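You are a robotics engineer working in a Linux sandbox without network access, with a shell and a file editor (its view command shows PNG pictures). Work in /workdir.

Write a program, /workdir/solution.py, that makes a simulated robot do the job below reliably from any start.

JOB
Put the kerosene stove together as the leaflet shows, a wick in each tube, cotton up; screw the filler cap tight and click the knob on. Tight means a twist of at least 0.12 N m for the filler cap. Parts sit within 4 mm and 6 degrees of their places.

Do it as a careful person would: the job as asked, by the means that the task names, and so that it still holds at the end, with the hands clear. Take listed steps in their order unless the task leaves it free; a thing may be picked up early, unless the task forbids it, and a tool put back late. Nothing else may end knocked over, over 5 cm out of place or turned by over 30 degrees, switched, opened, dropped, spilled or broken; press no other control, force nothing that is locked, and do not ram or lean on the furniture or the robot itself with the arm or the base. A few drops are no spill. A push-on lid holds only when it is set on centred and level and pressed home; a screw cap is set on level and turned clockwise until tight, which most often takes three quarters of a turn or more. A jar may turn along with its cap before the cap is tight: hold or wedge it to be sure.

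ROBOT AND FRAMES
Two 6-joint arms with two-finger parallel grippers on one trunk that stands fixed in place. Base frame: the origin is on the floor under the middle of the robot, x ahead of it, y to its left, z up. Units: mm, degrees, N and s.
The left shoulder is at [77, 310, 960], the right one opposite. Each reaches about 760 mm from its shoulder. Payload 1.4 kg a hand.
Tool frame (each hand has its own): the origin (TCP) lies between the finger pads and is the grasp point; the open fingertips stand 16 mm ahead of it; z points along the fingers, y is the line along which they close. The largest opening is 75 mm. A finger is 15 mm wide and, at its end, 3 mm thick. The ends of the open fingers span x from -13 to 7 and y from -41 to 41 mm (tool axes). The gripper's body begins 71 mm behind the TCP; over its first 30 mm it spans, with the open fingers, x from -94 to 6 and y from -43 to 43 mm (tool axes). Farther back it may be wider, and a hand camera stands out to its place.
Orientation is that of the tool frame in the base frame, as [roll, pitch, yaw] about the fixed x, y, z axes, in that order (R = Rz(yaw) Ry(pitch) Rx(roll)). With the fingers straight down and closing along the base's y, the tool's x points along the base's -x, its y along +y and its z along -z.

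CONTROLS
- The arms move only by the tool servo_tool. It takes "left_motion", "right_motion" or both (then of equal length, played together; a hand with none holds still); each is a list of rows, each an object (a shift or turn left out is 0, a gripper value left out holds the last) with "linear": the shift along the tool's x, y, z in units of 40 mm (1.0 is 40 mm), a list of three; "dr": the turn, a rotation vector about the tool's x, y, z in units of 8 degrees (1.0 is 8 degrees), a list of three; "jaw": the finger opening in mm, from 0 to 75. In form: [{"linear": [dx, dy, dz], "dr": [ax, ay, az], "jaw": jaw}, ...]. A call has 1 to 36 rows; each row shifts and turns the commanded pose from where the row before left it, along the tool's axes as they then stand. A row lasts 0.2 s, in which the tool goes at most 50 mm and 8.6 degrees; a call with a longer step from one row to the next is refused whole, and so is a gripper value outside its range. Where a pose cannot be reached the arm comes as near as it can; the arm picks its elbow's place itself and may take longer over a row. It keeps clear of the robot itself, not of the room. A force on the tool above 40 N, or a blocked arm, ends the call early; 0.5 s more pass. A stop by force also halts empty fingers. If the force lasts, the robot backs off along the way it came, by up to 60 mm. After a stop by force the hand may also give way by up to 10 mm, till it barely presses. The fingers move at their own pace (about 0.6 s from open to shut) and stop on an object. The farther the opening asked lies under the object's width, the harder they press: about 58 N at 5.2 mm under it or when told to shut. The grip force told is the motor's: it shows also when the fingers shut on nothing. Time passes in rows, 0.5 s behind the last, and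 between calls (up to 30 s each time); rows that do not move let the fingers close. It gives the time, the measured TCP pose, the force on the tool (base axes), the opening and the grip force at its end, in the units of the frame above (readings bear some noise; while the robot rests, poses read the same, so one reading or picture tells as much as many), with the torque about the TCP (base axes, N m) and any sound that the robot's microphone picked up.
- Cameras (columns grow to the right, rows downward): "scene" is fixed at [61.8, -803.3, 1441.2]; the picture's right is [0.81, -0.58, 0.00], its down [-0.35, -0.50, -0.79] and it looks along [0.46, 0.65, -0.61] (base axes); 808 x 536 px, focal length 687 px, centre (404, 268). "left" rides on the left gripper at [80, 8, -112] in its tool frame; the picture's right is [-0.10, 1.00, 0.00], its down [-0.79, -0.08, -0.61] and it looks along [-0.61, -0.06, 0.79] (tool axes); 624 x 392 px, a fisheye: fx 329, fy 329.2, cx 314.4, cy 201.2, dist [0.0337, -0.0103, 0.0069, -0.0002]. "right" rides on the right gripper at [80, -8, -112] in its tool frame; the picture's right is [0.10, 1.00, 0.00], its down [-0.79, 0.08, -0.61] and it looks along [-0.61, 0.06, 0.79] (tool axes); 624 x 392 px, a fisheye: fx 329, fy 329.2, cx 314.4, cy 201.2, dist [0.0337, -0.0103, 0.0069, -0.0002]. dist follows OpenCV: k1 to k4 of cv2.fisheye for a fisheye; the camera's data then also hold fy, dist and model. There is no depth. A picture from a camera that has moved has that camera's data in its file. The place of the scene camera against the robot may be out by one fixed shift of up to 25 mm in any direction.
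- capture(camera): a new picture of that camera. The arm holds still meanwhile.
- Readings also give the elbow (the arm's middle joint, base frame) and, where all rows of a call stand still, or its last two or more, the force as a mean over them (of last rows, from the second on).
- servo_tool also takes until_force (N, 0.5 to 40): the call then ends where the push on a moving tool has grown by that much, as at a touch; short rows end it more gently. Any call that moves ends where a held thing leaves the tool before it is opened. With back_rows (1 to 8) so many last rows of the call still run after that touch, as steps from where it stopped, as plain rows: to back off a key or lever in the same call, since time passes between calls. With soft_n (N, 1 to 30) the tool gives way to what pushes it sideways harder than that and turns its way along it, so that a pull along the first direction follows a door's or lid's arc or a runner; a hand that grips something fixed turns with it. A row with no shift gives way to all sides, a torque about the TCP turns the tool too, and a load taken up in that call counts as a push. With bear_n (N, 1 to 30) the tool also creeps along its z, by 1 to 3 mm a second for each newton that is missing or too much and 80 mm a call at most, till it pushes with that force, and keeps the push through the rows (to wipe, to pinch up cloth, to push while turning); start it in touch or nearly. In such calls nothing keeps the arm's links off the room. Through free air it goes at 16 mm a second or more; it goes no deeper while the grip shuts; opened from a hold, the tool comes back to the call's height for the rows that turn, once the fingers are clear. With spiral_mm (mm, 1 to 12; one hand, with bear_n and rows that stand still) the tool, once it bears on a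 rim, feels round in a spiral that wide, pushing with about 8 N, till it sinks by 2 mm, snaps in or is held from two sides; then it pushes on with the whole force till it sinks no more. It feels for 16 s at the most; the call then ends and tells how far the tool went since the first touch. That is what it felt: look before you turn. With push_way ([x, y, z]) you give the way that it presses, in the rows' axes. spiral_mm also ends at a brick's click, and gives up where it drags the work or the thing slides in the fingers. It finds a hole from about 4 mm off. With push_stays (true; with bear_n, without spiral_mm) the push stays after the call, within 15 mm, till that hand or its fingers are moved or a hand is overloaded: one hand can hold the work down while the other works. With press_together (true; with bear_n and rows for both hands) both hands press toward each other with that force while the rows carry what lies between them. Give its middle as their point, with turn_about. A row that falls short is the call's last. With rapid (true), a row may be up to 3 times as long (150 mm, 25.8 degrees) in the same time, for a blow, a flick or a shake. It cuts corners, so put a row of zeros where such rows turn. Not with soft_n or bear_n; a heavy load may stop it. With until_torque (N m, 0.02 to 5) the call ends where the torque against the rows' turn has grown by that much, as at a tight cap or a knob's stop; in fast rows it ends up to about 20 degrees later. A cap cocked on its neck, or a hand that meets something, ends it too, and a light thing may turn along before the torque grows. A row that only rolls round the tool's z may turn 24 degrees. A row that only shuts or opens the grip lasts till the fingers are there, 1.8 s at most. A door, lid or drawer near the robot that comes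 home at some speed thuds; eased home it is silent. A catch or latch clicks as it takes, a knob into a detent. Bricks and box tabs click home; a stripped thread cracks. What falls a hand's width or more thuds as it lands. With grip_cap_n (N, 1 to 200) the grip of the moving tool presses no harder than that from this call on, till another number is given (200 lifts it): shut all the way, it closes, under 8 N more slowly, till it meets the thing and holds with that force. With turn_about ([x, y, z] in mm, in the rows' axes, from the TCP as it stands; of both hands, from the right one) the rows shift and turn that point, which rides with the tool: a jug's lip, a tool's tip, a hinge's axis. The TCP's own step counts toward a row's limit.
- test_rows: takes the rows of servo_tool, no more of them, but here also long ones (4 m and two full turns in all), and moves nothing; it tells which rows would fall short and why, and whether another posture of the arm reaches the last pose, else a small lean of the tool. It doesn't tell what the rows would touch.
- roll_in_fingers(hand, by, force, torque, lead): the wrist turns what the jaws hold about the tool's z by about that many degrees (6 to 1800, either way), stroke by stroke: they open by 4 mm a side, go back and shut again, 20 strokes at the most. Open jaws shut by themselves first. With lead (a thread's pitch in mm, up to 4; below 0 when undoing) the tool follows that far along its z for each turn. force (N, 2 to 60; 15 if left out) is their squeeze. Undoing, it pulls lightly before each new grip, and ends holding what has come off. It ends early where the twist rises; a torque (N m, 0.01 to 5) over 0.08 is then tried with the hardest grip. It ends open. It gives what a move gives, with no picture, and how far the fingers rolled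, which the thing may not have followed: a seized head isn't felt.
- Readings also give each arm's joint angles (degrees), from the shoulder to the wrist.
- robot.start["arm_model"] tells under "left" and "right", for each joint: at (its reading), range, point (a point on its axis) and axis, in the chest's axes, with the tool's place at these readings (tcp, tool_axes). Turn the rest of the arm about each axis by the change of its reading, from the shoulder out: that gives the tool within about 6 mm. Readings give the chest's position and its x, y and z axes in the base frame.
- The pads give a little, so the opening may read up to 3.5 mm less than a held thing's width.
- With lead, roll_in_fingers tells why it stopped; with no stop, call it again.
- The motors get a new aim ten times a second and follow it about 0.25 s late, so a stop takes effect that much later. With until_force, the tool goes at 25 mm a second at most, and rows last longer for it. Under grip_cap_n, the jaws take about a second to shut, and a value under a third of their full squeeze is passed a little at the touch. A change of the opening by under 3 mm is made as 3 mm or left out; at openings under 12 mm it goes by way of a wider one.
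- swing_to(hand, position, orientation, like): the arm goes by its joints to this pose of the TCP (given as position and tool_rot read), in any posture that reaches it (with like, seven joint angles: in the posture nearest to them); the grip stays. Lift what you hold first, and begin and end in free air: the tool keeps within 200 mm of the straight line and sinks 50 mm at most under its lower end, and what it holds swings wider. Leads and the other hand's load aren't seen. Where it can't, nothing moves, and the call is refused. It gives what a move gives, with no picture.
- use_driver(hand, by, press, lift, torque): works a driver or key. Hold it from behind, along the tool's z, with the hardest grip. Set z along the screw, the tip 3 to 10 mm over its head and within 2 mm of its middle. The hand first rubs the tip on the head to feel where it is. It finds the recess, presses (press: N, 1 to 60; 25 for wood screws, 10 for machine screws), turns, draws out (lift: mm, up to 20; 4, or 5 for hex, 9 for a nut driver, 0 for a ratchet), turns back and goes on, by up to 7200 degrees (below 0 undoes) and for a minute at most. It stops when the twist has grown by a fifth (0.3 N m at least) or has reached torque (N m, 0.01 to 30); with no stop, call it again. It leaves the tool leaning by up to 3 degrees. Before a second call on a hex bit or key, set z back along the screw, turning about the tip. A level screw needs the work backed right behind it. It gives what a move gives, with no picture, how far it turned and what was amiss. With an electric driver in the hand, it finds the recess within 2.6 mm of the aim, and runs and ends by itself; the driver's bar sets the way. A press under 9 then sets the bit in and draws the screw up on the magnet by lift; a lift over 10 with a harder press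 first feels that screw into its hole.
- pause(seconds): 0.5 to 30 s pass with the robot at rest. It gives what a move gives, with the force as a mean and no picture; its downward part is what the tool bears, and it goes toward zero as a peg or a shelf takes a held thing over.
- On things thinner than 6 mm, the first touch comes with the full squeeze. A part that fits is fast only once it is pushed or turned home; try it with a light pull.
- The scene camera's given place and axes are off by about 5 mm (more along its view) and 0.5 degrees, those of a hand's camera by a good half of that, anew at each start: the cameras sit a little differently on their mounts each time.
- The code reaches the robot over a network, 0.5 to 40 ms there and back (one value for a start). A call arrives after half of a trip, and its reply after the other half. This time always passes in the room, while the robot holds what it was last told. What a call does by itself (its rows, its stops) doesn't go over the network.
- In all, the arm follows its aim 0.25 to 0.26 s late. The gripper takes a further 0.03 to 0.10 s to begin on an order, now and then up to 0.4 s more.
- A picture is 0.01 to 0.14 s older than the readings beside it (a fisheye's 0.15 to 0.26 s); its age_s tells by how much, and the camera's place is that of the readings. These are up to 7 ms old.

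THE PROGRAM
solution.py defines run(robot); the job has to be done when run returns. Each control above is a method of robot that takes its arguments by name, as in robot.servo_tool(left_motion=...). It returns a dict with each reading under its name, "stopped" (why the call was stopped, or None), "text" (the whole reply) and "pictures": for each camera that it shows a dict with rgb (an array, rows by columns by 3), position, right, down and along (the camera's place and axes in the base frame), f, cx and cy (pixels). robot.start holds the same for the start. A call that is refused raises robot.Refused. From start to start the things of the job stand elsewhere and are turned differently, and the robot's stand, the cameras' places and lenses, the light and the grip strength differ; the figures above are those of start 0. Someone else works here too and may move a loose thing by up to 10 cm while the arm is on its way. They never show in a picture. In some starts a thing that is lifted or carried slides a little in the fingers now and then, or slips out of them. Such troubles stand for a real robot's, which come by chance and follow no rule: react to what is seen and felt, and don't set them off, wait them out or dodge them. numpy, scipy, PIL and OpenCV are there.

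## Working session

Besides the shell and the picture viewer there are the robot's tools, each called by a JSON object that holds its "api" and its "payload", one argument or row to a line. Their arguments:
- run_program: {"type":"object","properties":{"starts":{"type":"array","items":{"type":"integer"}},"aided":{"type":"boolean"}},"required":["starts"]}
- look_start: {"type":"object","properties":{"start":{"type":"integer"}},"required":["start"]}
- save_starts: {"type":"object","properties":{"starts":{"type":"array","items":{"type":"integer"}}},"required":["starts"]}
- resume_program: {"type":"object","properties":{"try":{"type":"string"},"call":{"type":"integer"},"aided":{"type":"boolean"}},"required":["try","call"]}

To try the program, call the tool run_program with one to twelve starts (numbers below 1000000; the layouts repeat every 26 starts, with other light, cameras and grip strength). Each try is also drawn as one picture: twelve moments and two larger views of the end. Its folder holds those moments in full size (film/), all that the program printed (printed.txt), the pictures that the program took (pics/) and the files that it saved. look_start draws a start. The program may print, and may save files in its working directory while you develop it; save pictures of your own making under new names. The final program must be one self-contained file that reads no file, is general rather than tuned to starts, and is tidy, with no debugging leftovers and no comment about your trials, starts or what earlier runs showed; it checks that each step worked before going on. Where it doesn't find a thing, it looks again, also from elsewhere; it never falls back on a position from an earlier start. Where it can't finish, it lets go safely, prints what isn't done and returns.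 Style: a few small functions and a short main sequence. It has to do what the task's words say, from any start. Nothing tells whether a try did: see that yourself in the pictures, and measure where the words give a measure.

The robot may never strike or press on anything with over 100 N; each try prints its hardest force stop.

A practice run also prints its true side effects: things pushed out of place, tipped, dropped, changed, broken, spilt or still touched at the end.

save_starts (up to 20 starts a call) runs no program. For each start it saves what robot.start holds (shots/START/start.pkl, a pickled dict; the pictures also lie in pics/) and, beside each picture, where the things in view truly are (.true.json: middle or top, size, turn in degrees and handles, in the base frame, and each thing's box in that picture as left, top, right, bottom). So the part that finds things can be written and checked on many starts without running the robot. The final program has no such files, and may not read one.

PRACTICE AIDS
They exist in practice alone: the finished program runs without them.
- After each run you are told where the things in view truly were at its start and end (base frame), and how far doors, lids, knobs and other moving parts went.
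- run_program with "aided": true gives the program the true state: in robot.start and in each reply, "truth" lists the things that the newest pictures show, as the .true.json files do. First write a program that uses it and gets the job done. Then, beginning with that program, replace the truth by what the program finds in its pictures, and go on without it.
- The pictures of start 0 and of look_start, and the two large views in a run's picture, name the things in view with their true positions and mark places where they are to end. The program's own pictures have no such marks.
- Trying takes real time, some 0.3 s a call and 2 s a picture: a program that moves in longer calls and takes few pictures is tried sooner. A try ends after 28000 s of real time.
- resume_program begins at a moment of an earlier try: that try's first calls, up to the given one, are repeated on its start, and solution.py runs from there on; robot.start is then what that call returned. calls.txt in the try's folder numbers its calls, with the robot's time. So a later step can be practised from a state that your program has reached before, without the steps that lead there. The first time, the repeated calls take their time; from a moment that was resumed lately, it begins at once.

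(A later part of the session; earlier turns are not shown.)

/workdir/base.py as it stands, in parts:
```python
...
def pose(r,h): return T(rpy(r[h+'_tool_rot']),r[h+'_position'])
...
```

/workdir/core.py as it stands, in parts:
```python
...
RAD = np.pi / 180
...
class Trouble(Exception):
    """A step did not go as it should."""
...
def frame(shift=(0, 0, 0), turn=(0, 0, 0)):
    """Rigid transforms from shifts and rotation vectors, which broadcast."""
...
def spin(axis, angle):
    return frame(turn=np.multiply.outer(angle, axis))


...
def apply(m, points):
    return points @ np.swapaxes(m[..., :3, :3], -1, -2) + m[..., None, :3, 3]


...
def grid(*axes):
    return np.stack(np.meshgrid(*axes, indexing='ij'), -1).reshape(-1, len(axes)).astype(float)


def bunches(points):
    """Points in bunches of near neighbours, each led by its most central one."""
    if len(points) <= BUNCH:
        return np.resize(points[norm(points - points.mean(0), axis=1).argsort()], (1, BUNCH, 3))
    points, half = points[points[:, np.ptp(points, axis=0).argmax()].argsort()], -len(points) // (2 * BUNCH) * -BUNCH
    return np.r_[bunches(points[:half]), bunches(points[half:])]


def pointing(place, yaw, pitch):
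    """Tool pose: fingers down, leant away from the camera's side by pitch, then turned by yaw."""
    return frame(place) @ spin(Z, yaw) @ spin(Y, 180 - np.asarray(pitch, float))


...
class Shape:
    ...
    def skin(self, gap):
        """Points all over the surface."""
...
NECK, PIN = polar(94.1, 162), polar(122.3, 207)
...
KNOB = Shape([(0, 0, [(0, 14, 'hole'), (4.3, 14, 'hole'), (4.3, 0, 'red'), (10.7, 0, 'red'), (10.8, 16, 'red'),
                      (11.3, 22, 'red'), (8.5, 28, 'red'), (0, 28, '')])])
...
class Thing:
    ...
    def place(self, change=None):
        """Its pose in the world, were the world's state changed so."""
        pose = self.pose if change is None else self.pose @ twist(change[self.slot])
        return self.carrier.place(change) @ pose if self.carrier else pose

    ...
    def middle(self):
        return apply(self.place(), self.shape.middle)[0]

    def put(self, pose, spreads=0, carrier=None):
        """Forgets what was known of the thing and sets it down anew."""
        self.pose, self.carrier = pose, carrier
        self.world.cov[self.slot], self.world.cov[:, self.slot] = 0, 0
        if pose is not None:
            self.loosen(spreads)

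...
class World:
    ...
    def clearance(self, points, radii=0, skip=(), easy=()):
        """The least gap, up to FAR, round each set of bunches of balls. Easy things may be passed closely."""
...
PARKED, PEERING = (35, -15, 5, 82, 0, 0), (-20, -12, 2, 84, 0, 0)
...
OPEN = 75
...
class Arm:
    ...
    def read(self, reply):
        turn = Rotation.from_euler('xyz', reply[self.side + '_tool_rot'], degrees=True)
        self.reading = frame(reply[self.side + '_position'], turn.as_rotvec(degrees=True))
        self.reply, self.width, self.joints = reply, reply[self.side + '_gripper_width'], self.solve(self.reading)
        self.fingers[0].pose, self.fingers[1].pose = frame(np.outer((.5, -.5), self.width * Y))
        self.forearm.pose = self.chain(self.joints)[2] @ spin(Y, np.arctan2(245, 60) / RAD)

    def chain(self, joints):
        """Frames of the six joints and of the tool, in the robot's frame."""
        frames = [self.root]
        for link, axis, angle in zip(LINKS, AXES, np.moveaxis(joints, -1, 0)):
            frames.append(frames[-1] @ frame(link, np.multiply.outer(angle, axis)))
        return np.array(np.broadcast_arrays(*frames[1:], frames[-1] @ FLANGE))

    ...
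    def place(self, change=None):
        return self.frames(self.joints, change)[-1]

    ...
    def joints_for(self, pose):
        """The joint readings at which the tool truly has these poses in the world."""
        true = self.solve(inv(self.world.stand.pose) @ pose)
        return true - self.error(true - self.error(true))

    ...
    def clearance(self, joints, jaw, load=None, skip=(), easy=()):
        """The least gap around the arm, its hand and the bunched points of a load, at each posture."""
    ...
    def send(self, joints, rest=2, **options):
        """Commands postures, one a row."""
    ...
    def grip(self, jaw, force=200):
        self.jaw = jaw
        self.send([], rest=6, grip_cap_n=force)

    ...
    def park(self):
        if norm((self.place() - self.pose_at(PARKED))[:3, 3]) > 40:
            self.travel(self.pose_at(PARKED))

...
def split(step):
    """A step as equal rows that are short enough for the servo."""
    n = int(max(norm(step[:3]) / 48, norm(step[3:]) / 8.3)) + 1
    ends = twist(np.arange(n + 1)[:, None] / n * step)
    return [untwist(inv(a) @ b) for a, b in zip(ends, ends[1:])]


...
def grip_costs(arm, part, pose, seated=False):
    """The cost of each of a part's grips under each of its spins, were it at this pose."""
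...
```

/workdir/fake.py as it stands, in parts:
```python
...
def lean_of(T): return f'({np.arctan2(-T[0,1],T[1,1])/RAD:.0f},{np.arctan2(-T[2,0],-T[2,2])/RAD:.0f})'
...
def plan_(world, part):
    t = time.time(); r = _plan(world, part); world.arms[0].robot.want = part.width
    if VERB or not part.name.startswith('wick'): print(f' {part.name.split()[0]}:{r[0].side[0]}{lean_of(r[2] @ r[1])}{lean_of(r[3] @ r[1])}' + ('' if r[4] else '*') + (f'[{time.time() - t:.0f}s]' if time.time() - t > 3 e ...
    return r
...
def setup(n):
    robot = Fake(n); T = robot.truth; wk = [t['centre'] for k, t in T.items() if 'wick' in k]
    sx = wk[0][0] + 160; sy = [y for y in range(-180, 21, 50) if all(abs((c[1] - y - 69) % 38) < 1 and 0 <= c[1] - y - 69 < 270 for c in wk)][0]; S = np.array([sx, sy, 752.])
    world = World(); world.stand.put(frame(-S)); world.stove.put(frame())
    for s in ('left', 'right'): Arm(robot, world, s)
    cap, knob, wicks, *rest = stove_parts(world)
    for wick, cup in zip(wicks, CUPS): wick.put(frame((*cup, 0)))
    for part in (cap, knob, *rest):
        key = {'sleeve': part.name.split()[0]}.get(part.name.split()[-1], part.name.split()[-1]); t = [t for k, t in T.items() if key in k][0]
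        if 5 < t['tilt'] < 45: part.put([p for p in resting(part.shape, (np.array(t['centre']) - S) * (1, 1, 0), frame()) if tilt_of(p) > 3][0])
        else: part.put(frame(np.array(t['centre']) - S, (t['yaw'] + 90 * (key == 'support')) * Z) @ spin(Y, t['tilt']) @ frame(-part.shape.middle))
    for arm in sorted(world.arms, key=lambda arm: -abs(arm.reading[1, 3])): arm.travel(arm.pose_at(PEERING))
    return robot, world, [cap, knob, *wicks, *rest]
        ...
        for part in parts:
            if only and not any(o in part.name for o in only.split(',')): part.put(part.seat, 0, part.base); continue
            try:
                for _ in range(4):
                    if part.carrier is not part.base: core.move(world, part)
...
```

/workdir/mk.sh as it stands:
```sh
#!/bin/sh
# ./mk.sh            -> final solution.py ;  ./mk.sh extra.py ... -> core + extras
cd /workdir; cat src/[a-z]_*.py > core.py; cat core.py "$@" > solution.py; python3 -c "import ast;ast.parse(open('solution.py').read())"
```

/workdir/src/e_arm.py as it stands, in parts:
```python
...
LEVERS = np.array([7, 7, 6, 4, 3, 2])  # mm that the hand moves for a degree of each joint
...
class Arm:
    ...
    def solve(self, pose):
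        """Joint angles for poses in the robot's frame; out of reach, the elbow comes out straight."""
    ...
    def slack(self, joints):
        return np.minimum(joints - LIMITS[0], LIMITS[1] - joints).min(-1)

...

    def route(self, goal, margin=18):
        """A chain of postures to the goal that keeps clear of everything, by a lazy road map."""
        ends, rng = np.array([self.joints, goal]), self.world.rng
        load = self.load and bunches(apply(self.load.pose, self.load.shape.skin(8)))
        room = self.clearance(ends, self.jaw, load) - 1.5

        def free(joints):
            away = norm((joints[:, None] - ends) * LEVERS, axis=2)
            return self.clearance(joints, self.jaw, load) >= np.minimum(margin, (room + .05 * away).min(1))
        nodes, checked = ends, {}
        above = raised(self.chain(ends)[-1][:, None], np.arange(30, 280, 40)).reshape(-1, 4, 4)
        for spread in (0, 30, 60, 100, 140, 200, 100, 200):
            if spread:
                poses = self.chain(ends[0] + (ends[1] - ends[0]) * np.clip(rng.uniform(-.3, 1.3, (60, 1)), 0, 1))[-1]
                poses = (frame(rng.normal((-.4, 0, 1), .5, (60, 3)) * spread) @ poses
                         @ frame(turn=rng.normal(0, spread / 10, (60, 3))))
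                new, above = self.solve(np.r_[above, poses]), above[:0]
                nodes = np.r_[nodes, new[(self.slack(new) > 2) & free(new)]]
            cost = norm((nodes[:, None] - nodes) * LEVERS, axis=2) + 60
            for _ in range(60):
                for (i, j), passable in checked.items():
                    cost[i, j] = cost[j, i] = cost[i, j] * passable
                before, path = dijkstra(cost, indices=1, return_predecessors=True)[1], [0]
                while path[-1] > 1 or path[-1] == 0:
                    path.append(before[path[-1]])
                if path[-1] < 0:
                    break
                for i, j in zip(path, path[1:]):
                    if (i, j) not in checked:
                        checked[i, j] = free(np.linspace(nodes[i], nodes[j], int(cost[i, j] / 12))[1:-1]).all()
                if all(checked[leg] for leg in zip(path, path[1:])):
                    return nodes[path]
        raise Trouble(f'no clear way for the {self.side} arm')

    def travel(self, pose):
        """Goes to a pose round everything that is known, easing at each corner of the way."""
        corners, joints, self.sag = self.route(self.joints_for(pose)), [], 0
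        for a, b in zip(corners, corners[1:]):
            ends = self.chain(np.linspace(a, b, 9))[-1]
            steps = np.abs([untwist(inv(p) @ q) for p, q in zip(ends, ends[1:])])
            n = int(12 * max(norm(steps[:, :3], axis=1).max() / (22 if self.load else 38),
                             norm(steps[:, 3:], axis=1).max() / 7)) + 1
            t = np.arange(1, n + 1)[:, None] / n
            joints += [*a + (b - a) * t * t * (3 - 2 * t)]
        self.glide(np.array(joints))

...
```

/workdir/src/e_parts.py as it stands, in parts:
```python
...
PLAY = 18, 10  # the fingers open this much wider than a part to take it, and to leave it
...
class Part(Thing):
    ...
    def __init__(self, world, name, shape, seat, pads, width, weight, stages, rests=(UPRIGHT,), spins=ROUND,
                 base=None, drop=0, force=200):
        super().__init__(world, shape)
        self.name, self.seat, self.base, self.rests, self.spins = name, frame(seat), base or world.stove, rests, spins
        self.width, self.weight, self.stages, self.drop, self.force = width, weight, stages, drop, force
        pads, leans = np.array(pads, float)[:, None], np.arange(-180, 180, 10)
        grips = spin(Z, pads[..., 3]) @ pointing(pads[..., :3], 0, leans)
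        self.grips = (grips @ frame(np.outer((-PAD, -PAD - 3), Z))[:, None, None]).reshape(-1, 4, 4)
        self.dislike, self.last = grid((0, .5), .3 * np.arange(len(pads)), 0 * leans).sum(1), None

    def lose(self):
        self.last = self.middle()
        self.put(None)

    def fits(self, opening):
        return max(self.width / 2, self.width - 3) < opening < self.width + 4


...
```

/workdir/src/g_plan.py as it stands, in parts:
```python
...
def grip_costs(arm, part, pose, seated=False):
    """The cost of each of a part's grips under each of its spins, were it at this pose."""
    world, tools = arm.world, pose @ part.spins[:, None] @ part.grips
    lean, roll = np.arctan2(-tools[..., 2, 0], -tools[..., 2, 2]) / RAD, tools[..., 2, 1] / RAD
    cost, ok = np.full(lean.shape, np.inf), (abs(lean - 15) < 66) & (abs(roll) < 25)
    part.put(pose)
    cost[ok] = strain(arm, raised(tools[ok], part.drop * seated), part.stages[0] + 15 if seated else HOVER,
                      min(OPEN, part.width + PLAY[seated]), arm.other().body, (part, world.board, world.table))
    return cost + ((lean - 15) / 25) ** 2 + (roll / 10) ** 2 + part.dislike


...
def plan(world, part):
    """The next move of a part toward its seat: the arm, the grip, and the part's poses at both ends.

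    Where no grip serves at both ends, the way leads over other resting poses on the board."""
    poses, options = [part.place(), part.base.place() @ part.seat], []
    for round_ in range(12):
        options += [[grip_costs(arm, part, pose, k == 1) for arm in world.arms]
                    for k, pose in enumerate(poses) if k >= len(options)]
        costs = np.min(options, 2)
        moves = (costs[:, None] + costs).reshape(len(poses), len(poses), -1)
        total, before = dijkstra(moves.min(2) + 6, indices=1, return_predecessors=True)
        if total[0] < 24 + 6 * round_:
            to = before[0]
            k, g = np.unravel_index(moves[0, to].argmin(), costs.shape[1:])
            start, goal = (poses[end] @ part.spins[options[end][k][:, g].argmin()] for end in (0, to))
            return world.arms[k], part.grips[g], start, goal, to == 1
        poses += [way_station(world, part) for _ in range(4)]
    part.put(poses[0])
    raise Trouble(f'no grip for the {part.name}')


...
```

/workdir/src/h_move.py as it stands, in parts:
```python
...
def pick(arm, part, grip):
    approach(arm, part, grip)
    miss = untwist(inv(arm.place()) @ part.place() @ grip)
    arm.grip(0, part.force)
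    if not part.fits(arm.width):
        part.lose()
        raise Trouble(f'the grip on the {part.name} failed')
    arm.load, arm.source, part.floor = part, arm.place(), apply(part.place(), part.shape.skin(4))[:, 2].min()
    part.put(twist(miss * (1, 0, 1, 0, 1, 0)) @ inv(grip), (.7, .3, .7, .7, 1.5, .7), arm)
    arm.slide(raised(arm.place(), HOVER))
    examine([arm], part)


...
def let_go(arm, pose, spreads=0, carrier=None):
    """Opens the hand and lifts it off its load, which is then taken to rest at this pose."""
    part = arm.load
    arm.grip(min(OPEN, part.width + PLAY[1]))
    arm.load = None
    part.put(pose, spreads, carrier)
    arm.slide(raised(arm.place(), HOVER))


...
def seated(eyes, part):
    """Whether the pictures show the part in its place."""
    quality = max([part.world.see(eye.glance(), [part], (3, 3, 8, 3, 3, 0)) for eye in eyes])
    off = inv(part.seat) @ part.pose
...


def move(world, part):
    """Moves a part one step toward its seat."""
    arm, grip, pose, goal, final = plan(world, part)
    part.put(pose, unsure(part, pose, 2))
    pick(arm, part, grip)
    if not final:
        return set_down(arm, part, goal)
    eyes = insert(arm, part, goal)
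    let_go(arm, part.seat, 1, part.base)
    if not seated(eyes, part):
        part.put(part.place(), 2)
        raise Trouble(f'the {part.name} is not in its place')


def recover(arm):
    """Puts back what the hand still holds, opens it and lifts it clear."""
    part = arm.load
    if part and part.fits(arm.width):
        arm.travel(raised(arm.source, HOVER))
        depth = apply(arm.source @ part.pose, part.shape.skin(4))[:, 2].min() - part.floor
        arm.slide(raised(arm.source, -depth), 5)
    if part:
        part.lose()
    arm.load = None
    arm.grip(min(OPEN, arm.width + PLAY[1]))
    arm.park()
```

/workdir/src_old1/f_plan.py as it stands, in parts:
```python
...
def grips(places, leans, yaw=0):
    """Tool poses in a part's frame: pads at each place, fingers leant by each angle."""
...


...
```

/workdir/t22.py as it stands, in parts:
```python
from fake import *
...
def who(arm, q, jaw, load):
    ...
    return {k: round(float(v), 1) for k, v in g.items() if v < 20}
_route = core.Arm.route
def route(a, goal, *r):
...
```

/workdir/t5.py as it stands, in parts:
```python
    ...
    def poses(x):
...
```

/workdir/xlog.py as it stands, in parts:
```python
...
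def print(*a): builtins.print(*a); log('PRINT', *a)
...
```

```bash
cd /workdir && export OMP_NUM_THREADS=1 && ./mk.sh && (timeout 500 python3 t22.py 0 3 > /tmp/a.txt 2>&1 & timeout 500 python3 t22.py 9 12 > /tmp/b.txt 2>&1; wait); cut -c1-330 /tmp/a.txt /tmp/b.txt
```

```text
0: filler:r(21,20)(-20,20) turn:r(80,40)120 knob:r(-77,9)(17,10)*[10s] knob:r(17,40)(-90,-50) inner:r(-8,40)(20,40) flame:r(31,30)(20,30) outer:r(-57,40)(40,40) heat:r(14,50)(40,50) pan:r(30,40)(30,40) | 87s 204 calls
3: filler:l(-53,20)(-40,20) turn:r(90,40)120 knob:r(70,80)(97,-10)*[18s] knob:r(-83,-30)(70,60)
  ROUTE right load None jaw 27 [ 29.   45.6 -29.5  33.9   0.6  -0.8] {'STOVE': 18.2} -> [ 47.   38.3  -2.5  28.4  15.8 -29.3] {}
 ##wick 2: no clear way for the right arm inner:r(-17,30)(30,30) flame:r(29,30)(30,30) outer:r(-45,40)(50,40) heat:r(20,42)(50,50) pan:l(-47,30)(-30,30) | 103s 199 calls
9: filler:r(33,10)(-20,10) turn:r(80,40)120 knob:r(5,9)(59,10)*[7s]
  ROUTE right load knob jaw 0 [55.1 45.  -7.6 46.8 -6.9 49.7] {} -> [-23.6  59.4 -37.6  66.9   9.9 -82.6] {}
 ##knob: no clear way for the right arm
  ROUTE right load wick 7 jaw 0 [ 53.8  54.9 -32.1  39.8  12.7 -23.1] {} -> [23.3 27.4 -4.1 36.8 -1.6  2.8] {'STOVE': 19.4}
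 ##wick 7: no clear way for the right arm inner:r(5,50)(134,-40)*[4s]
  ROUTE right load inner sleeve jaw 0 [-42.3  49.1  -6.8   8.8  34.2 -34.8] {} -> [ 52.2  29.7  18.6  48.4 -39.5 -79.4] {'STOVE': 14.9}
 ##inner sleeve: no clear way for the right arm flame:r(-0,20)(20,20) outer:r(-48,30)(40,30) heat:r(5,40)(50,40) pan:l(-57,50)(-30,50) | 113s 164 calls
12: filler:l(-18,4)(-130,-20)
  ROUTE right load None jaw 75 [-35. -15.   5.  82.   0.  -0.] {} -> [ 90.1   2.2  25.7  48.  -47.5  71.3] {}
 ##filler cap: no clear way for the right arm knob:r(112,9)(70,10)*[6s] knob:r(-110,-20)(90,70) inner:r(-13,20)(40,20) flame:l(-88,20)(-40,20) outer:l(-50,30)(-30,30) heat:r(3,40)(60,40) pan:l(12,20)(-30,20) | 97s 192 calls
```

```bash
cd /workdir && export OMP_NUM_THREADS=1 && cat > t23.py <<'E'
from fake import *
exec(open('t22.py').read().split('_route =')[0].split('\n',1)[1])
robot, world, parts = setup(3)
for p in parts[:3]: p.put(p.seat, 0, p.base)
L, R = world.arms
def setq(a, q):
    T = a.chain(np.array(q, float))[-1]; robot.pose[a.side] = T; a.order = T; a.send([], rest=1)
setq(L, PARKED); R.jaw = 27; setq(R, [29, 45.6, -29.5, 33.9, .6, -.8]); g = np.array([47, 38.3, -2.5, 28.4, 15.8, -29.3])
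for q in np.linspace(R.joints, g, 12): print(q, R.clearance(q[None], 27), who(R, q, 27, None))
for k in range(5):
    t = time.time()
    try: print(R.route(g))
    except Trouble as e: print(e)
    print(time.time() - t)
E
python3 t23.py
```

```text
[ 29.   45.6 -29.5  33.9   0.6  -0.8] [18.2] {'STOVE': 18.2}
[ 30.6  44.9 -27.   33.4   2.   -3.4] [18.1] {'wick 1': 18.1}
[ 32.3  44.3 -24.6  32.9   3.4  -6. ] [16.7] {'STOVE': 16.7}
[ 33.9  43.6 -22.1  32.4   4.7  -8.6] [-1.9] {'STOVE': -1.9}
[ 35.5  42.9 -19.7  31.9   6.1 -11.2] [-4.5] {'STOVE': -4.5}
[ 37.2  42.3 -17.2  31.4   7.5 -13.8] [4.2] {'STOVE': 4.2}
[ 38.8  41.6 -14.8  30.9   8.9 -16.3] [-5.9] {'STOVE': -5.9}
[ 40.5  41.  -12.3  30.4  10.3 -18.9] [-3.3] {'STOVE': -3.3}
[ 42.1  40.3  -9.9  29.9  11.7 -21.5] [8.2] {'STOVE': 8.2}
[ 43.7  39.6  -7.4  29.4  13.  -24.1] [28.] {}
[ 45.4  39.   -5.   28.9  14.4 -26.7] [25.4] {}
[ 47.   38.3  -2.5  28.4  15.8 -29.3] [21.3] {}
[[ 29.   45.6 -29.5  33.9   0.6  -0.8]
 [ 32.3  33.7 -21.7  43.6   7.4 -12.6]
 [ 41.7  32.4  -8.8  40.2  11.3 -15.1]
 [ 47.   38.3  -2.5  28.4  15.8 -29.3]]
3.628530502319336
[[ 29.   45.6 -29.5  33.9   0.6  -0.8]
 [ 36.8  32.6 -21.4  44.3  -2.7  -2.7]
 [ 42.9  34.4 -16.   41.1  -2.4 -11.4]
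 [ 47.   38.3  -2.5  28.4  15.8 -29.3]]
3.2333555221557617
[[ 29.   45.6 -29.5  33.9   0.6  -0.8]
 [ 32.9  26.2 -16.8  54.3   8.9  -2.3]
 [ 47.   38.3  -2.5  28.4  15.8 -29.3]]
4.193586587905884
[[ 29.   45.6 -29.5  33.9   0.6  -0.8]
 [ 33.1  25.5  -7.1  39.4  16.4 -30.6]
 [ 47.   38.3  -2.5  28.4  15.8 -29.3]]
3.0249974727630615
[[ 29.   45.6 -29.5  33.9   0.6  -0.8]
 [ 32.5  35.5 -17.1  43.3   4.8   5.7]
 [ 45.3  34.7  -8.1  37.6  11.1 -24.4]
 [ 47.   38.3  -2.5  28.4  15.8 -29.3]]
4.638010025024414
```

```bash
cd /workdir && export OMP_NUM_THREADS=1 && python3 - <<'E'
s = open('src/e_arm.py').read()
a = s.index('    def route(self'); b = s.index('    def travel(self')
s = s[:a] + '''    def route(self, goal, margin=18):
        """A chain of postures to the goal that keeps clear of everything, by two random trees that meet."""
        ends, rng = np.array([self.joints, goal]), self.world.rng
        load = self.load and bunches(apply(self.load.pose, self.load.shape.skin(8)))
        room = self.clearance(ends, self.jaw, load) - 1.5

        def clear(a, b):
            joints = np.linspace(a, b, int(norm((b - a) * LEVERS) / 12) + 2)
            need = np.minimum(margin, (room + .05 * norm((joints[:, None] - ends) * LEVERS, axis=2)).min(1))
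            return all((self.clearance(joints[k], self.jaw, load) >= need[k]).all()
                       for k in (np.s_[::-5], np.s_[:]))
        trees = [[ends[0]]], [[ends[1]]]
        for k in range(2000):
            own, other = trees[k % 2], trees[1 - k % 2]
            branch, size = own[rng.integers(len(own))], rng.uniform(.3, 1) * min(120 + 3 * k, 200)
            if k:
                pose = self.chain(branch[-1] + (other[0][0] - branch[-1]) * rng.uniform(0, .8) ** 3)[-1]
                node = self.solve(frame(rng.normal((-.2, 0, .8), .2 + min(k, 80) / 200) * size) @ pose
                                  @ frame(turn=rng.normal(0, min(k, 80) / 1000, 3) * size))
                if self.slack(node) < 2 or not clear(branch[-1], node):
                    continue
                branch = branch + [node]
                own.append(branch)
            rest = min(other, key=lambda way: norm((way[-1] - branch[-1]) * LEVERS))
            if clear(branch[-1], rest[-1]):
                nodes = (branch + rest[::-1])[::1 - k % 2 * 2]
                for i in range(len(nodes)):
                    del nodes[i + 1:next((j for j in range(len(nodes) - 1, i + 1, -1) if clear(nodes[i], nodes[j])), 0)]
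                return nodes
        raise Trouble(f'no clear way for the {self.side} arm')

''' + s[b:]
open('src/e_arm.py', 'w').write(s)
E
./mk.sh; python3 t23.py | tail -n +13 | grep -v array
```

```text
0.17648553848266602
0.08548855781555176
0.12784218788146973
0.15317201614379883
0.06151866912841797
```

```bash
cd /workdir && export OMP_NUM_THREADS=1 && python3 - <<'E'
s = open('src/h_move.py').read()
s = s.replace('''    if not seated(eyes, part):
        part.put(part.place(), 2)
''', '''    done = seated(eyes, part)
    arm.other().park()
    if not done:
        part.put(part.place(), 2)
''')
open('src/h_move.py', 'w').write(s)
E
./mk.sh; (timeout 570 python3 t22.py 0 3 7 16 24 25 1 2 > /tmp/a.txt 2>&1 & timeout 570 python3 t22.py 9 12 22 4 5 6 8 10 > /tmp/b.txt 2>&1; wait); cut -c1-330 /tmp/a.txt /tmp/b.txt
```

```text
0: filler:r(21,20)(-20,20) turn:r(80,40)120 knob:r(-77,9)(-91,10)* knob:r(89,-10)(-30,80) inner:r(-8,40)(20,40) flame:r(31,30)(20,30) outer:r(-57,40)(40,40) heat:r(14,50)(40,50) pan:r(30,40)(30,40) | 16s 209 calls
3: filler:l(-53,20)(-40,20) turn:r(90,40)120 knob:r(70,70)(-99,-20)*[10s] knob:r(81,-10)(-20,80) inner:r(-17,30)(30,30) flame:r(29,30)(30,30) outer:r(-45,40)(50,40) heat:r(20,42)(50,50) pan:l(-47,30)(-30,30) | 24s 217 calls
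7: filler:l(-2,10)(-40,10) turn:r(90,40)120 knob:r(-23,1)(29,0)* knob:r(29,-10)(-20,80) inner:r(48,30)(30,30) flame:r(30,30)(30,30) outer:r(-14,40)(50,40) heat:r(10,40)(60,40) pan:l(-42,30)(-30,30) | 17s 218 calls
16: filler:r(171,13)(60,40) turn:r(90,40)120 knob:l(-136,-1)(-110,-0)*[12s] knob:r(70,-10)(-10,80) inner:r(-25,30)(30,30) flame:r(20,20)(30,20) outer:r(-38,30)(50,30) heat:r(10,31)(50,40) pan:l(-33,30)(-30,30) | 28s 214 calls
24: filler:r(-0,-1)(140,-30) turn:r(90,40)120 knob:r(6,0)(9,0)*[9s] knob:r(-51,70)(77,-20)*[4s] knob:r(-103,-20)(80,70) inner:r(6,50)(106,-40)*[5s] inner:r(-4,20)(30,20) flame:r(41,20)(30,20) outer:r(-42,30)(40,30) heat:r(11,30)(50,30) pan:l(31,30)(-30,30) | 36s 230 calls
25: filler:r(29,0)(-20,0) turn:r(90,40)120 knob:r(86,11)(98,10)*[3s] knob:r(98,-30)(80,60) inner:r(1,50)(-70,-40) flame:r(-0,20)(30,20) outer:r(-67,30)(30,30) heat:r(-15,30)(50,30) pan:r(1,20)(30,20) | 21s 208 calls
1: filler:l(-75,10)(-40,10) turn:r(100,40)120 knob:r(-6,10)(-72,10)*[6s] knob:r(108,40)(140,-50)!blind inner:r(-11,30)(40,30) flame:l(-75,30)(-30,30) outer:l(-55,40)(-30,40) heat:r(-2,40)(60,40) pan:l(56,20)(-30,20) | 21s 221 calls
2: filler:l(-21,20)(-40,20) turn:r(90,40)120 knob:r(88,-9)(-20,80) inner:r(-38,30)(30,30) flame:r(56,30)(30,30) outer:r(-40,40)(50,40) heat:r(24,40)(60,40) pan:l(13,30)(-30,30) | 12s 205 calls
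9: filler:r(33,10)(-20,10) turn:r(80,40)120 knob:r(5,-1)(-91,-0)*[3s] knob:r(89,-20)(70,70) inner:r(5,50)(105,-40)* inner:r(-45,30)(20,30) flame:r(-0,20)(20,20) outer:r(-48,30)(40,30) heat:r(5,40)(50,40) pan:l(-57,50)(-30,50) | 21s 220 calls
12: filler:l(-18,4)(-130,-20) turn:l(-30,0)120 knob:l(-68,21)(-96,20)*[10s] knob:l(-96,10)(-151,10)*[7s] knob:l(29,-0)(-47,-0)*[4s] knob:r(133,-20)(90,70) inner:r(-13,20)(40,20) flame:l(-88,20)(-40,20) outer:l(-50,30)(-30,30) heat:r(3,40)(60,40) pan:l(12,20)(-30,20) | 38s 239 calls
22: filler:r(31,20)(-20,20) turn:r(90,40)120 ##knob: no grip for the knob inner:r(7,50)(-118,-40)* inner:r(12,40)(20,40) flame:r(-30,40)(20,40) outer:r(-40,40)(50,40) heat:r(9,50)(40,50) pan:l(2,50)(-30,50) | 27s 189 calls
4: filler:r(32,10)(-20,10) turn:r(80,40)120 knob:r(-40,13)(89,10)* knob:r(89,-20)(-40,70) inner:r(-23,30)(20,30) flame:r(-43,20)(20,20) outer:r(-57,30)(30,30) heat:r(26,30)(50,30) pan:r(30,20)(30,20) | 20s 209 calls
5: filler:r(17,10)(-20,10) turn:r(90,40)120 knob:l(80,-19)(-50,70) inner:r(4,40)(30,40) flame:r(4,30)(30,30) outer:r(-54,40)(40,40) heat:r(9,40)(50,40) pan:l(7,40)(-30,40) | 15s 198 calls
6: filler:l(-89,20)(-50,20) turn:r(100,40)120 knob:l(-85,-9)(-20,80) inner:r(-16,20)(40,20) flame:r(93,20)(40,20) outer:r(-33,30)(50,30) heat:r(18,30)(60,30) pan:l(25,20)(-30,20) | 18s 200 calls
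8: filler:l(-17,10)(-40,10) turn:r(90,40)120 ##knob: no grip for the knob inner:r(-34,30)(30,30) flame:r(51,20)(30,20) outer:r(-32,30)(50,30) heat:r(11,40)(50,40) pan:l(-25,30)(-30,30) | 27s 182 calls
10: filler:r(16,10)(-20,10) turn:r(80,40)120 knob:r(-0,59)(-90,-30) inner:r(-40,40)(20,40) flame:r(-0,30)(20,30) outer:r(-53,40)(40,40) heat:r(16,50)(40,50) pan:r(30,40)(30,40) | 12s 201 calls
```

```bash
cd /workdir && export OMP_NUM_THREADS=1 && cat > t24.py <<'E'
from fake import *
exec(open('t22.py').read().split('_route =')[0].split('\n',1)[1])
for n in sys.argv[1:]:
    robot, world, parts = setup(n); cap, knob = parts[:2]; cap.put(frame((*NECK, 84)), 0, world.stove)
    pose = knob.place(); t = [t for k, t in robot.truth.items() if 'knob' in k][0]
    print(n, 'S', -world.stand.pose[:2, 3], 'knob', knob.middle(), 'axis', pose[:3, 2].round(2), t['tilt'])
    for flip in (0, 180):
      p = frame(apply(pose, KNOB.middle)[0]) @ spin(Z, flip) @ frame(-apply(pose, KNOB.middle)[0]) @ pose
      for arm in world.arms:
        c = grip_costs(arm, knob, p); best = c.min(0); k = c.argmin(0)
        o = {}
        for g in np.flatnonzero(np.isfinite(best)):
            key = -180 + 10 * (g % 36)
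            if key not in o or best[g] < o[key][0]: o[key] = (best[g], lean_of(p @ knob.spins[k[g]] @ knob.grips[g]))
        print('   ', flip, arm.side[0], ' '.join(f'{k}:{v[0]:.0f}' for k, v in sorted(o.items())))
    for arm in world.arms:
        c = grip_costs(arm, knob, knob.seat, True).min(0).reshape(-1, 36).min(0)
        print('    seat', arm.side[0], ' '.join(f'{-180 + 10 * g}:{c[g]:.0f}' for g in np.flatnonzero(np.isfinite(c))))
E
python3 t24.py 8 22 12 0 16 3
```

```text
8 S [485. -30.] knob [-162.   32.   11.] axis [ 0.7 -0.8  0.1] 87
    0 l 
    0 r 
    180 l 
    180 r 
    seat l -50:10 -40:8 -30:6 -20:5 -10:4 0:4 10:3 20:2 30:2 40:3 50:4 60:6 70:8 80:10
    seat r -50:9 -40:8 -30:6 -20:5 -10:3 0:2 10:2 20:2 30:2 40:3 50:4 60:6 70:8 80:10
22 S [585. -80.] knob [-234. -267.   -1.] axis [0.8 0.5 0. ] 89
    0 l 
    0 r 
    180 l 
    180 r -70:6 -60:6 -50:9 -30:11 50:14
    seat l 40:3 50:4 60:5 70:7 80:9
    seat r -50:10 -40:7 -30:6 -20:5 -10:4 0:3 10:2 20:2 30:2 40:3 50:4 60:6 70:7 80:10
12 S [435.  20.] knob [-198. -122.   11.] axis [ 0.4 -0.9  0. ] 89
    0 l 110:4 120:6
    0 r -80:4
    180 l -80:6 -70:3 -60:5
    180 r -80:10 100:4
    seat l -50:12 -40:8 -30:6 -20:5 -10:4 0:3 10:2 20:2 30:2 40:3 50:4 60:6 70:8
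    seat r -50:10 -40:8 -30:6 -20:5 -10:3 0:2 10:2 20:2 30:2 40:3 50:4 60:6 70:8 80:11
0 S [ 585. -130.] knob [-177.   24.   11.] axis [-0.2  1.   0. ] 89
    0 l -70:4 -60:5
    0 r -90:4 -80:4 -70:5 110:4 120:6
    180 l 110:4 120:6
    180 r -80:3 -70:4 -60:6 -50:9 90:4 100:4 110:6
    seat l 40:5 50:4 60:5 70:7 80:9
    seat r -50:9 -40:7 -30:6 -20:5 -10:4 0:3 10:2 20:2 30:2 40:3 50:4 60:6 70:7 80:10
16 S [485. -30.] knob [-165.   14.   11.] axis [0.7 0.7 0. ] 89
    0 l -130:11 -120:9 -110:6 -100:4 -90:3 -80:3 120:7
    0 r 120:6 150:11
    180 l -70:5 -60:7 -50:11 50:11 60:8 70:6 80:4 90:3 100:3 110:4
    180 r -70:4 -60:5 -50:9 -30:11
    seat l -50:10 -40:8 -30:6 -20:5 -10:4 0:4 10:3 20:2 30:2 40:3 50:4 60:6 70:8 80:10
    seat r -50:9 -40:8 -30:6 -20:5 -10:3 0:2 10:2 20:2 30:2 40:3 50:4 60:6 70:8 80:10
3 S [535. -30.] knob [-242. -191.    2.] axis [-0. -0. -1.] 180
    0 l -150:6 -120:11 -110:11
    0 r -180:2 -170:3 -160:4 -150:7 -120:12 -110:11 -100:13 140:11 150:8 160:5 170:3
    180 l -150:6 -120:11 -110:11
    180 r -180:2 -170:3 -160:4 -150:7 -120:12 -110:11 -100:13 140:11 150:8 160:5 170:3
    seat l -50:10 -40:8 -30:7 -20:5 -10:5 20:3 30:2 40:3 50:4 60:5 70:7 80:10
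    seat r -50:9 -40:8 -30:6 -20:5 -10:4 0:3 10:2 20:2 30:2 40:3 50:4 60:6 70:7 80:10
```

```bash
cd /workdir && export OMP_NUM_THREADS=1 && cat > t25.py <<'E'
from fake import *
exec(open('t22.py').read().split('_route =')[0].split('\n',1)[1])
for n in sys.argv[1:]:
    robot, world, parts = setup(n); cap, knob = parts[:2]; cap.put(frame((*NECK, 84)), 0, world.stove)
    pose = knob.place(); m = knob.middle(); ax = np.arctan2(pose[1, 2], pose[0, 2]) / RAD
    print(n, m, 'axis yaw', ax)
    for arm in world.arms:
        for yaw in (ax, ax + 180):
            print(arm.side, round(yaw))
            for lean in (-40, -20, 0, 20, 40, 60):
                T = pointing(m, yaw, lean) @ frame(-10 * Z); q = arm.joints_for(T)
                if arm.slack(q) < -15: continue
                g = {k: v for k, v in who(arm, q, 39.5, None).items() if v < 8}
                print('    ', lean, q.round(), f'slack {arm.slack(q):.0f}', g)
E
python3 t25.py 8 12
```

```text
8 [-162.   32.   11.] axis yaw -49.0
left -49
     -20 [-49.  76. -52.  87.   0.   0.] slack 1 {'STOVE': -32.0, 'BOARD': 3.4, 'filler cap': -0.3}
     0 [-49.  49.  -7.  48.   0.   0.] slack 40 {'STOVE': -7.6, 'BOARD': 5.1, 'filler cap': -3.0}
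     20 [-49.  33.  22.  15.  -0.   0.] slack 63 {'STOVE': -0.3, 'BOARD': 3.3, 'filler cap': -3.9, 'wick 1': 1.3}
     40 [-48.  26.  46. -22.  -0.   0.] slack 39 {'BOARD': 2.4, 'wick 1': -1.3, 'wick 2': 7.8}
     60 [-48.  35.  62. -67.  -1.   0.] slack 21 {'BOARD': -0.3, 'TABLE': -0.9, 'wick 1': -1.5, 'wick 2': 2.8}
left 131
right -49
     -40 [28. 55.  2. 44. 39. 73.] slack 44 {'STOVE': -38.2, 'BOARD': 2.6, 'filler cap': -5.1}
     -20 [34. 45.  8. 40. 20. 83.] slack 35 {'STOVE': -23.2, 'BOARD': 3.4, 'filler cap': -0.3}
     0 [43. 41.  9. 41.  0. 92.] slack 26 {'STOVE': -7.6, 'BOARD': 5.1, 'filler cap': -3.0}
     20 [ 52.  42.   5.  47. -20. 101.] slack 17 {'STOVE': -0.3, 'BOARD': 3.3, 'filler cap': -3.9, 'wick 1': 1.3}
     40 [ 60.  50.  -5.  60. -37. 114.] slack 4 {'BOARD': 2.4, 'wick 1': -1.3, 'wick 2': 7.8}
right 131
     -40 [ 68.  65. -19.  65. -35. -56.] slack 23 {'BOARD': -1.6, 'wick 1': -3.5, 'wick 2': 2.5}
     -20 [ 63.  51.  -4.  51. -19. -67.] slack 37 {'BOARD': -1.4, 'wick 1': -3.3, 'wick 2': 4.0}
     0 [ 55.  43.   5.  42.  -0. -76.] slack 42 {'BOARD': 2.9, 'wick 1': -3.2}
     20 [ 46.  40.   9.  39.  20. -84.] slack 34 {'STOVE': 1.0, 'BOARD': 3.3, 'filler cap': -4.3, 'wick 1': 0.3}
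     40 [ 38.  43.   8.  42.  40. -95.] slack 23 {'STOVE': -23.7, 'BOARD': 2.4, 'filler cap': -5.4}
     60 [  30.   53.   -0.   55.   58. -111.] slack 7 {'STOVE': -27.9, 'BOARD': -5.8, 'TABLE': -4.6, 'filler cap': -7.2}
12 [-198. -122.   11.] axis yaw -68.00000000000001
left -68
     -20 [-67.  88. -76.  99.   0.   1.] slack -11 {'BOARD': 2.1, 'knob': 7.9, 'outer sleeve': -0.7}
     0 [-66.  59. -25.  57.   0.   2.] slack 31 {'BOARD': 5.1, 'outer sleeve': 0.2}
     20 [-66.  40.   9.  20.  -1.   2.] slack 68 {'BOARD': 3.3}
     40 [-66.  32.  35. -17.  -1.   2.] slack 50 {'STAND': 4.0, 'BOARD': 2.4}
     60 [-66.  37.  52. -59.  -2.   1.] slack 29 {'STAND': -8.7, 'BOARD': 2.5, 'TABLE': -2.8, 'flame spreader': -5.2}
left 112
right -68
     -40 [15. 33. 51. 12. 40. 81.] slack 34 {'BOARD': 2.6, 'outer sleeve': -19.5, 'heat shield': -28.5}
     -20 [26. 21. 54. 14. 20. 94.] slack 24 {'BOARD': 3.4, 'outer sleeve': -0.7}
     0 [ 39.  17.  50.  24.   0. 107.] slack 11 {'BOARD': 5.1, 'outer sleeve': 0.2}
     20 [ 52.  22.  40.  38. -17. 121.] slack -3 {'STAND': -2.1, 'BOARD': 3.3}
right 112
     -40 [ 70.  52.  10.  59. -25. -35.] slack 29 {'STAND': -22.1, 'BOARD': 2.6, 'flame spreader': -5.5}
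     -20 [ 65.  36.  27.  42. -15. -46.] slack 46 {'STAND': -14.3, 'BOARD': 3.4}
     0 [ 56.  23.  40.  27.  -0. -56.] slack 45 {'STAND': -2.9, 'BOARD': 5.1}
     20 [ 44.  15.  50.  17.  18. -66.] slack 35 {'BOARD': 3.3, 'outer sleeve': 0.4}
     40 [ 31.  17.  55.  11.  39. -78.] slack 30 {'BOARD': 2.4, 'outer sleeve': -0.9}
     60 [ 19.  28.  52.  16.  60. -96.] slack 22 {'BOARD': -5.9, 'TABLE': -4.9, 'outer sleeve': -0.8, 'heat shield': -15.4}
```

```bash
cd /workdir && export OMP_NUM_THREADS=1 && python3 - <<'E'
s = open('src/e_parts.py').read()
s = s.replace('''        self.dislike, self.last = grid((0, .5), .3 * np.arange(len(pads)), 0 * leans).sum(1), None
''', '''        self.dislike, self.last = grid((0, .5), .3 * np.arange(len(pads)), 0 * leans).sum(1), None
        if shape is KNOB:
            self.grips = np.r_[self.grips, frame(shape.middle, np.outer((90, -90), X)) @ frame(-10 * Z)]
            self.dislike = np.r_[self.dislike, 1, 1]
''')
s = s.replace('''    def fits(self, opening):
        return max(self.width / 2, self.width - 3) < opening < self.width + 4
''', '''    def fits(self, opening, grip):
        """Whether the fingers stand as far apart as they should in this grip, across the part or endwise."""
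        width = self.width if abs(grip[2, 1]) < .7 else 2 * self.shape.middle[2]
        return max(width / 2, width - 3.5) < opening < width + 4
''')
open('src/e_parts.py', 'w').write(s)
s = open('src/h_move.py').read()
s = s.replace('part.fits(arm.width):\n        part.lose()', 'part.fits(arm.width, grip):\n        part.lose()').replace('part and part.fits(arm.width)', 'part and part.fits(arm.width, inv(part.pose))')
s = s.replace("arm.grip(min(OPEN, part.width + PLAY[1]))\n    arm.load = None", "arm.grip(min(OPEN, max(part.width, arm.width) + PLAY[1]))\n    arm.load = None")
open('src/h_move.py', 'w').write(s)
s = open('src/g_plan.py').read()
s = s.replace("(abs(lean - 15) < 66)", "(abs(lean - 5) < 60)").replace("((lean - 15) / 25) ** 2", "((lean - 10) / 30) ** 2")
s = s.replace("total[0] < 24 + 6 * round_", "total[0] < 22 + 5 * round_").replace("for _ in range(4)]\n    part.put(poses[0])", "for _ in range(8)]\n    part.put(poses[0])")
open('src/g_plan.py', 'w').write(s)
s = open('fake.py').read()
s = s.replace("world.arms[0].robot.want = part.width", "world.arms[0].robot.want = part.width if abs(r[1][2, 1]) < .7 else 27.").replace("('' if r[4] else '*')", "('' if r[4] else '*') + 'E' * int(abs(r[1][2, 1]) > .7)")
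s = s.replace("    for arm in sorted(world.arms, key", "    if os.environ.get('FLIP'): knob.put(frame(knob.middle()) @ spin(Z, 180) @ frame(-knob.middle()) @ knob.pose)\n    for arm in sorted(world.arms, key")
s = s.replace("if only and not any(o in part.name for o in only.split(',')): part.put(part.seat, 0, part.base); continue", "if only and not any(o in part.name for o in only.split(',')):\n                if os.environ.get('STOP') and parts.index(part) > 1: break\n                part.put(part.seat, 0, part.base); continue")
open('fake.py', 'w').write(s)
E
./mk.sh; (P=knob STOP=1 timeout 570 python3 t22.py $(seq 0 25) > /tmp/a.txt 2>&1 & FLIP=1 P=knob STOP=1 timeout 570 python3 t22.py $(seq 0 25) > /tmp/b.txt 2>&1; wait); sed 's/knob://g; s/ [0-9]* calls//' /tmp/a.txt /tmp/b.txt | cut -c1-200
```

```text
0: r(-77,9)(-40,10)*[7s] r(-40,40)(-90,-50) | 9s
1: r(174,-0)(-23,-0)*[17s] l(-23,60)(-150,-30) | 19s
2: r(88,11)(-50,10)*[14s] r(-50,-30)(60,60) | 16s
3: r(70,60)(130,-30)*[20s] r(-50,-30)(70,60) | 22s
4: r(50,-0)(-113,10)*E[13s] r(-23,50)(-90,-40) | 16s
5: l(80,-29)(-50,60) | 2s
6: r(95,39)(140,-50)[4s] | 4s
7: r(67,-0)(-45,-0)*E[6s] r(45,40)(130,-50)!blind | 7s
8: l(-139,0)(-31,30)*E[16s] r(-31,10)(68,20)*E[7s] r(-22,40)(-80,-50) | 25s
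9: r(5,9)(45,10)*[9s] r(45,60)(-90,-30) | 11s
10: r(-0,39)(-90,-50) | 3s
11: r(93,9)(-40,10)*[7s] r(-40,40)(-80,-50) | 9s
12: l(22,-0)(-161,-0)*E[27s] r(109,-30)(90,60) | 29s
13: r(-27,10)(135,0)*E[11s] r(45,40)(-80,-50) | 13s
14: r(107,0)(67,10)*E[16s] r(-23,40)(130,-50)!blind | 17s
15: r(-59,-1)(-88,-0)*[12s] r(-88,20)(50,20)*[4s] r(-130,-30)(-30,60) | 18s
16: r(-46,20)(135,0)*E[10s] r(45,40)(-80,-50) | 12s
17: r(85,-29)(80,60) | 2s
18: r(-17,59)(120,-30) | 1s
19: r(84,39)(130,-50)[4s] | 4s
20: r(147,-29)(70,60) | 2s
21: r(-31,39)(130,-50)[3s]!blind | 4s
22: ## no grip for the knob | 30s
23: r(127,-29)(60,60) | 2s
24: r(6,0)(5,0)*[18s] r(-45,60)(120,-30)*[16s] r(-60,-30)(80,60) | 36s
25: r(86,11)(92,10)*[9s] r(-88,40)(-90,-50) | 10s
0: r(103,39)(-90,-50) | 1s
1: r(84,10)(50,0)*E[11s] r(140,-30)(80,60) | 13s
2: r(88,39)(-80,-50) | 2s
3: r(70,60)(130,-30)*[19s] r(-50,-30)(70,60) | 21s
4: r(50,0)(67,10)*E[14s] r(-23,50)(-90,-40) | 15s
5: r(80,19)(45,20)*[9s] r(45,40)(-80,-50) | 11s
6: l(-85,39)(-150,-50)[4s] | 4s
7: r(-23,39)(140,-50)[3s] | 4s
8: l(-139,-0)(-45,30)*E[14s] r(45,10)(97,10)*[5s] r(-83,-40)(90,50) | 22s
9: r(5,11)(92,10)*[10s] r(-88,50)(-80,-40) | 11s
10: r(-90,0)(50,10)*E[7s] r(-40,40)(-90,-50) | 9s
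11: r(-87,9)(-40,10)*[8s] r(-40,40)(-80,-50) | 10s
12: l(-68,19)(-71,20)*[26s] r(109,-30)(90,60) | 28s
13: r(-117,-40)(60,50) | 2s
14: r(-73,0)(67,10)*E[16s] r(-23,40)(130,-50) | 17s
15: ## no grip for the knob | 24s
16: l(-136,-29)(-50,60) | 2s
17: l(-95,1)(-135,0)*[7s] l(-135,-30)(-50,60) | 8s
18: r(-107,-30)(50,10)*E[9s] r(-40,40)(-80,-50) | 11s
19: r(84,11)(91,10)*[19s] r(91,-30)(90,60) | 21s
20: r(57,-0)(-45,30)*E[11s] r(45,60)(130,-30)!blind | 13s
21: r(-31,21)(92,20)*[10s] r(-88,40)(130,-50)!blind | 12s
22: r(33,59)(120,-30)!blind | 1s
23: r(127,-1)(-88,-0)*[9s] r(-88,40)(-90,-50) | 11s
24: r(6,0)(5,0)*[17s] r(-45,60)(120,-30)*[16s] r(-60,-30)(80,60) | 35s
25: r(-94,-39)(80,50) | 4s
```

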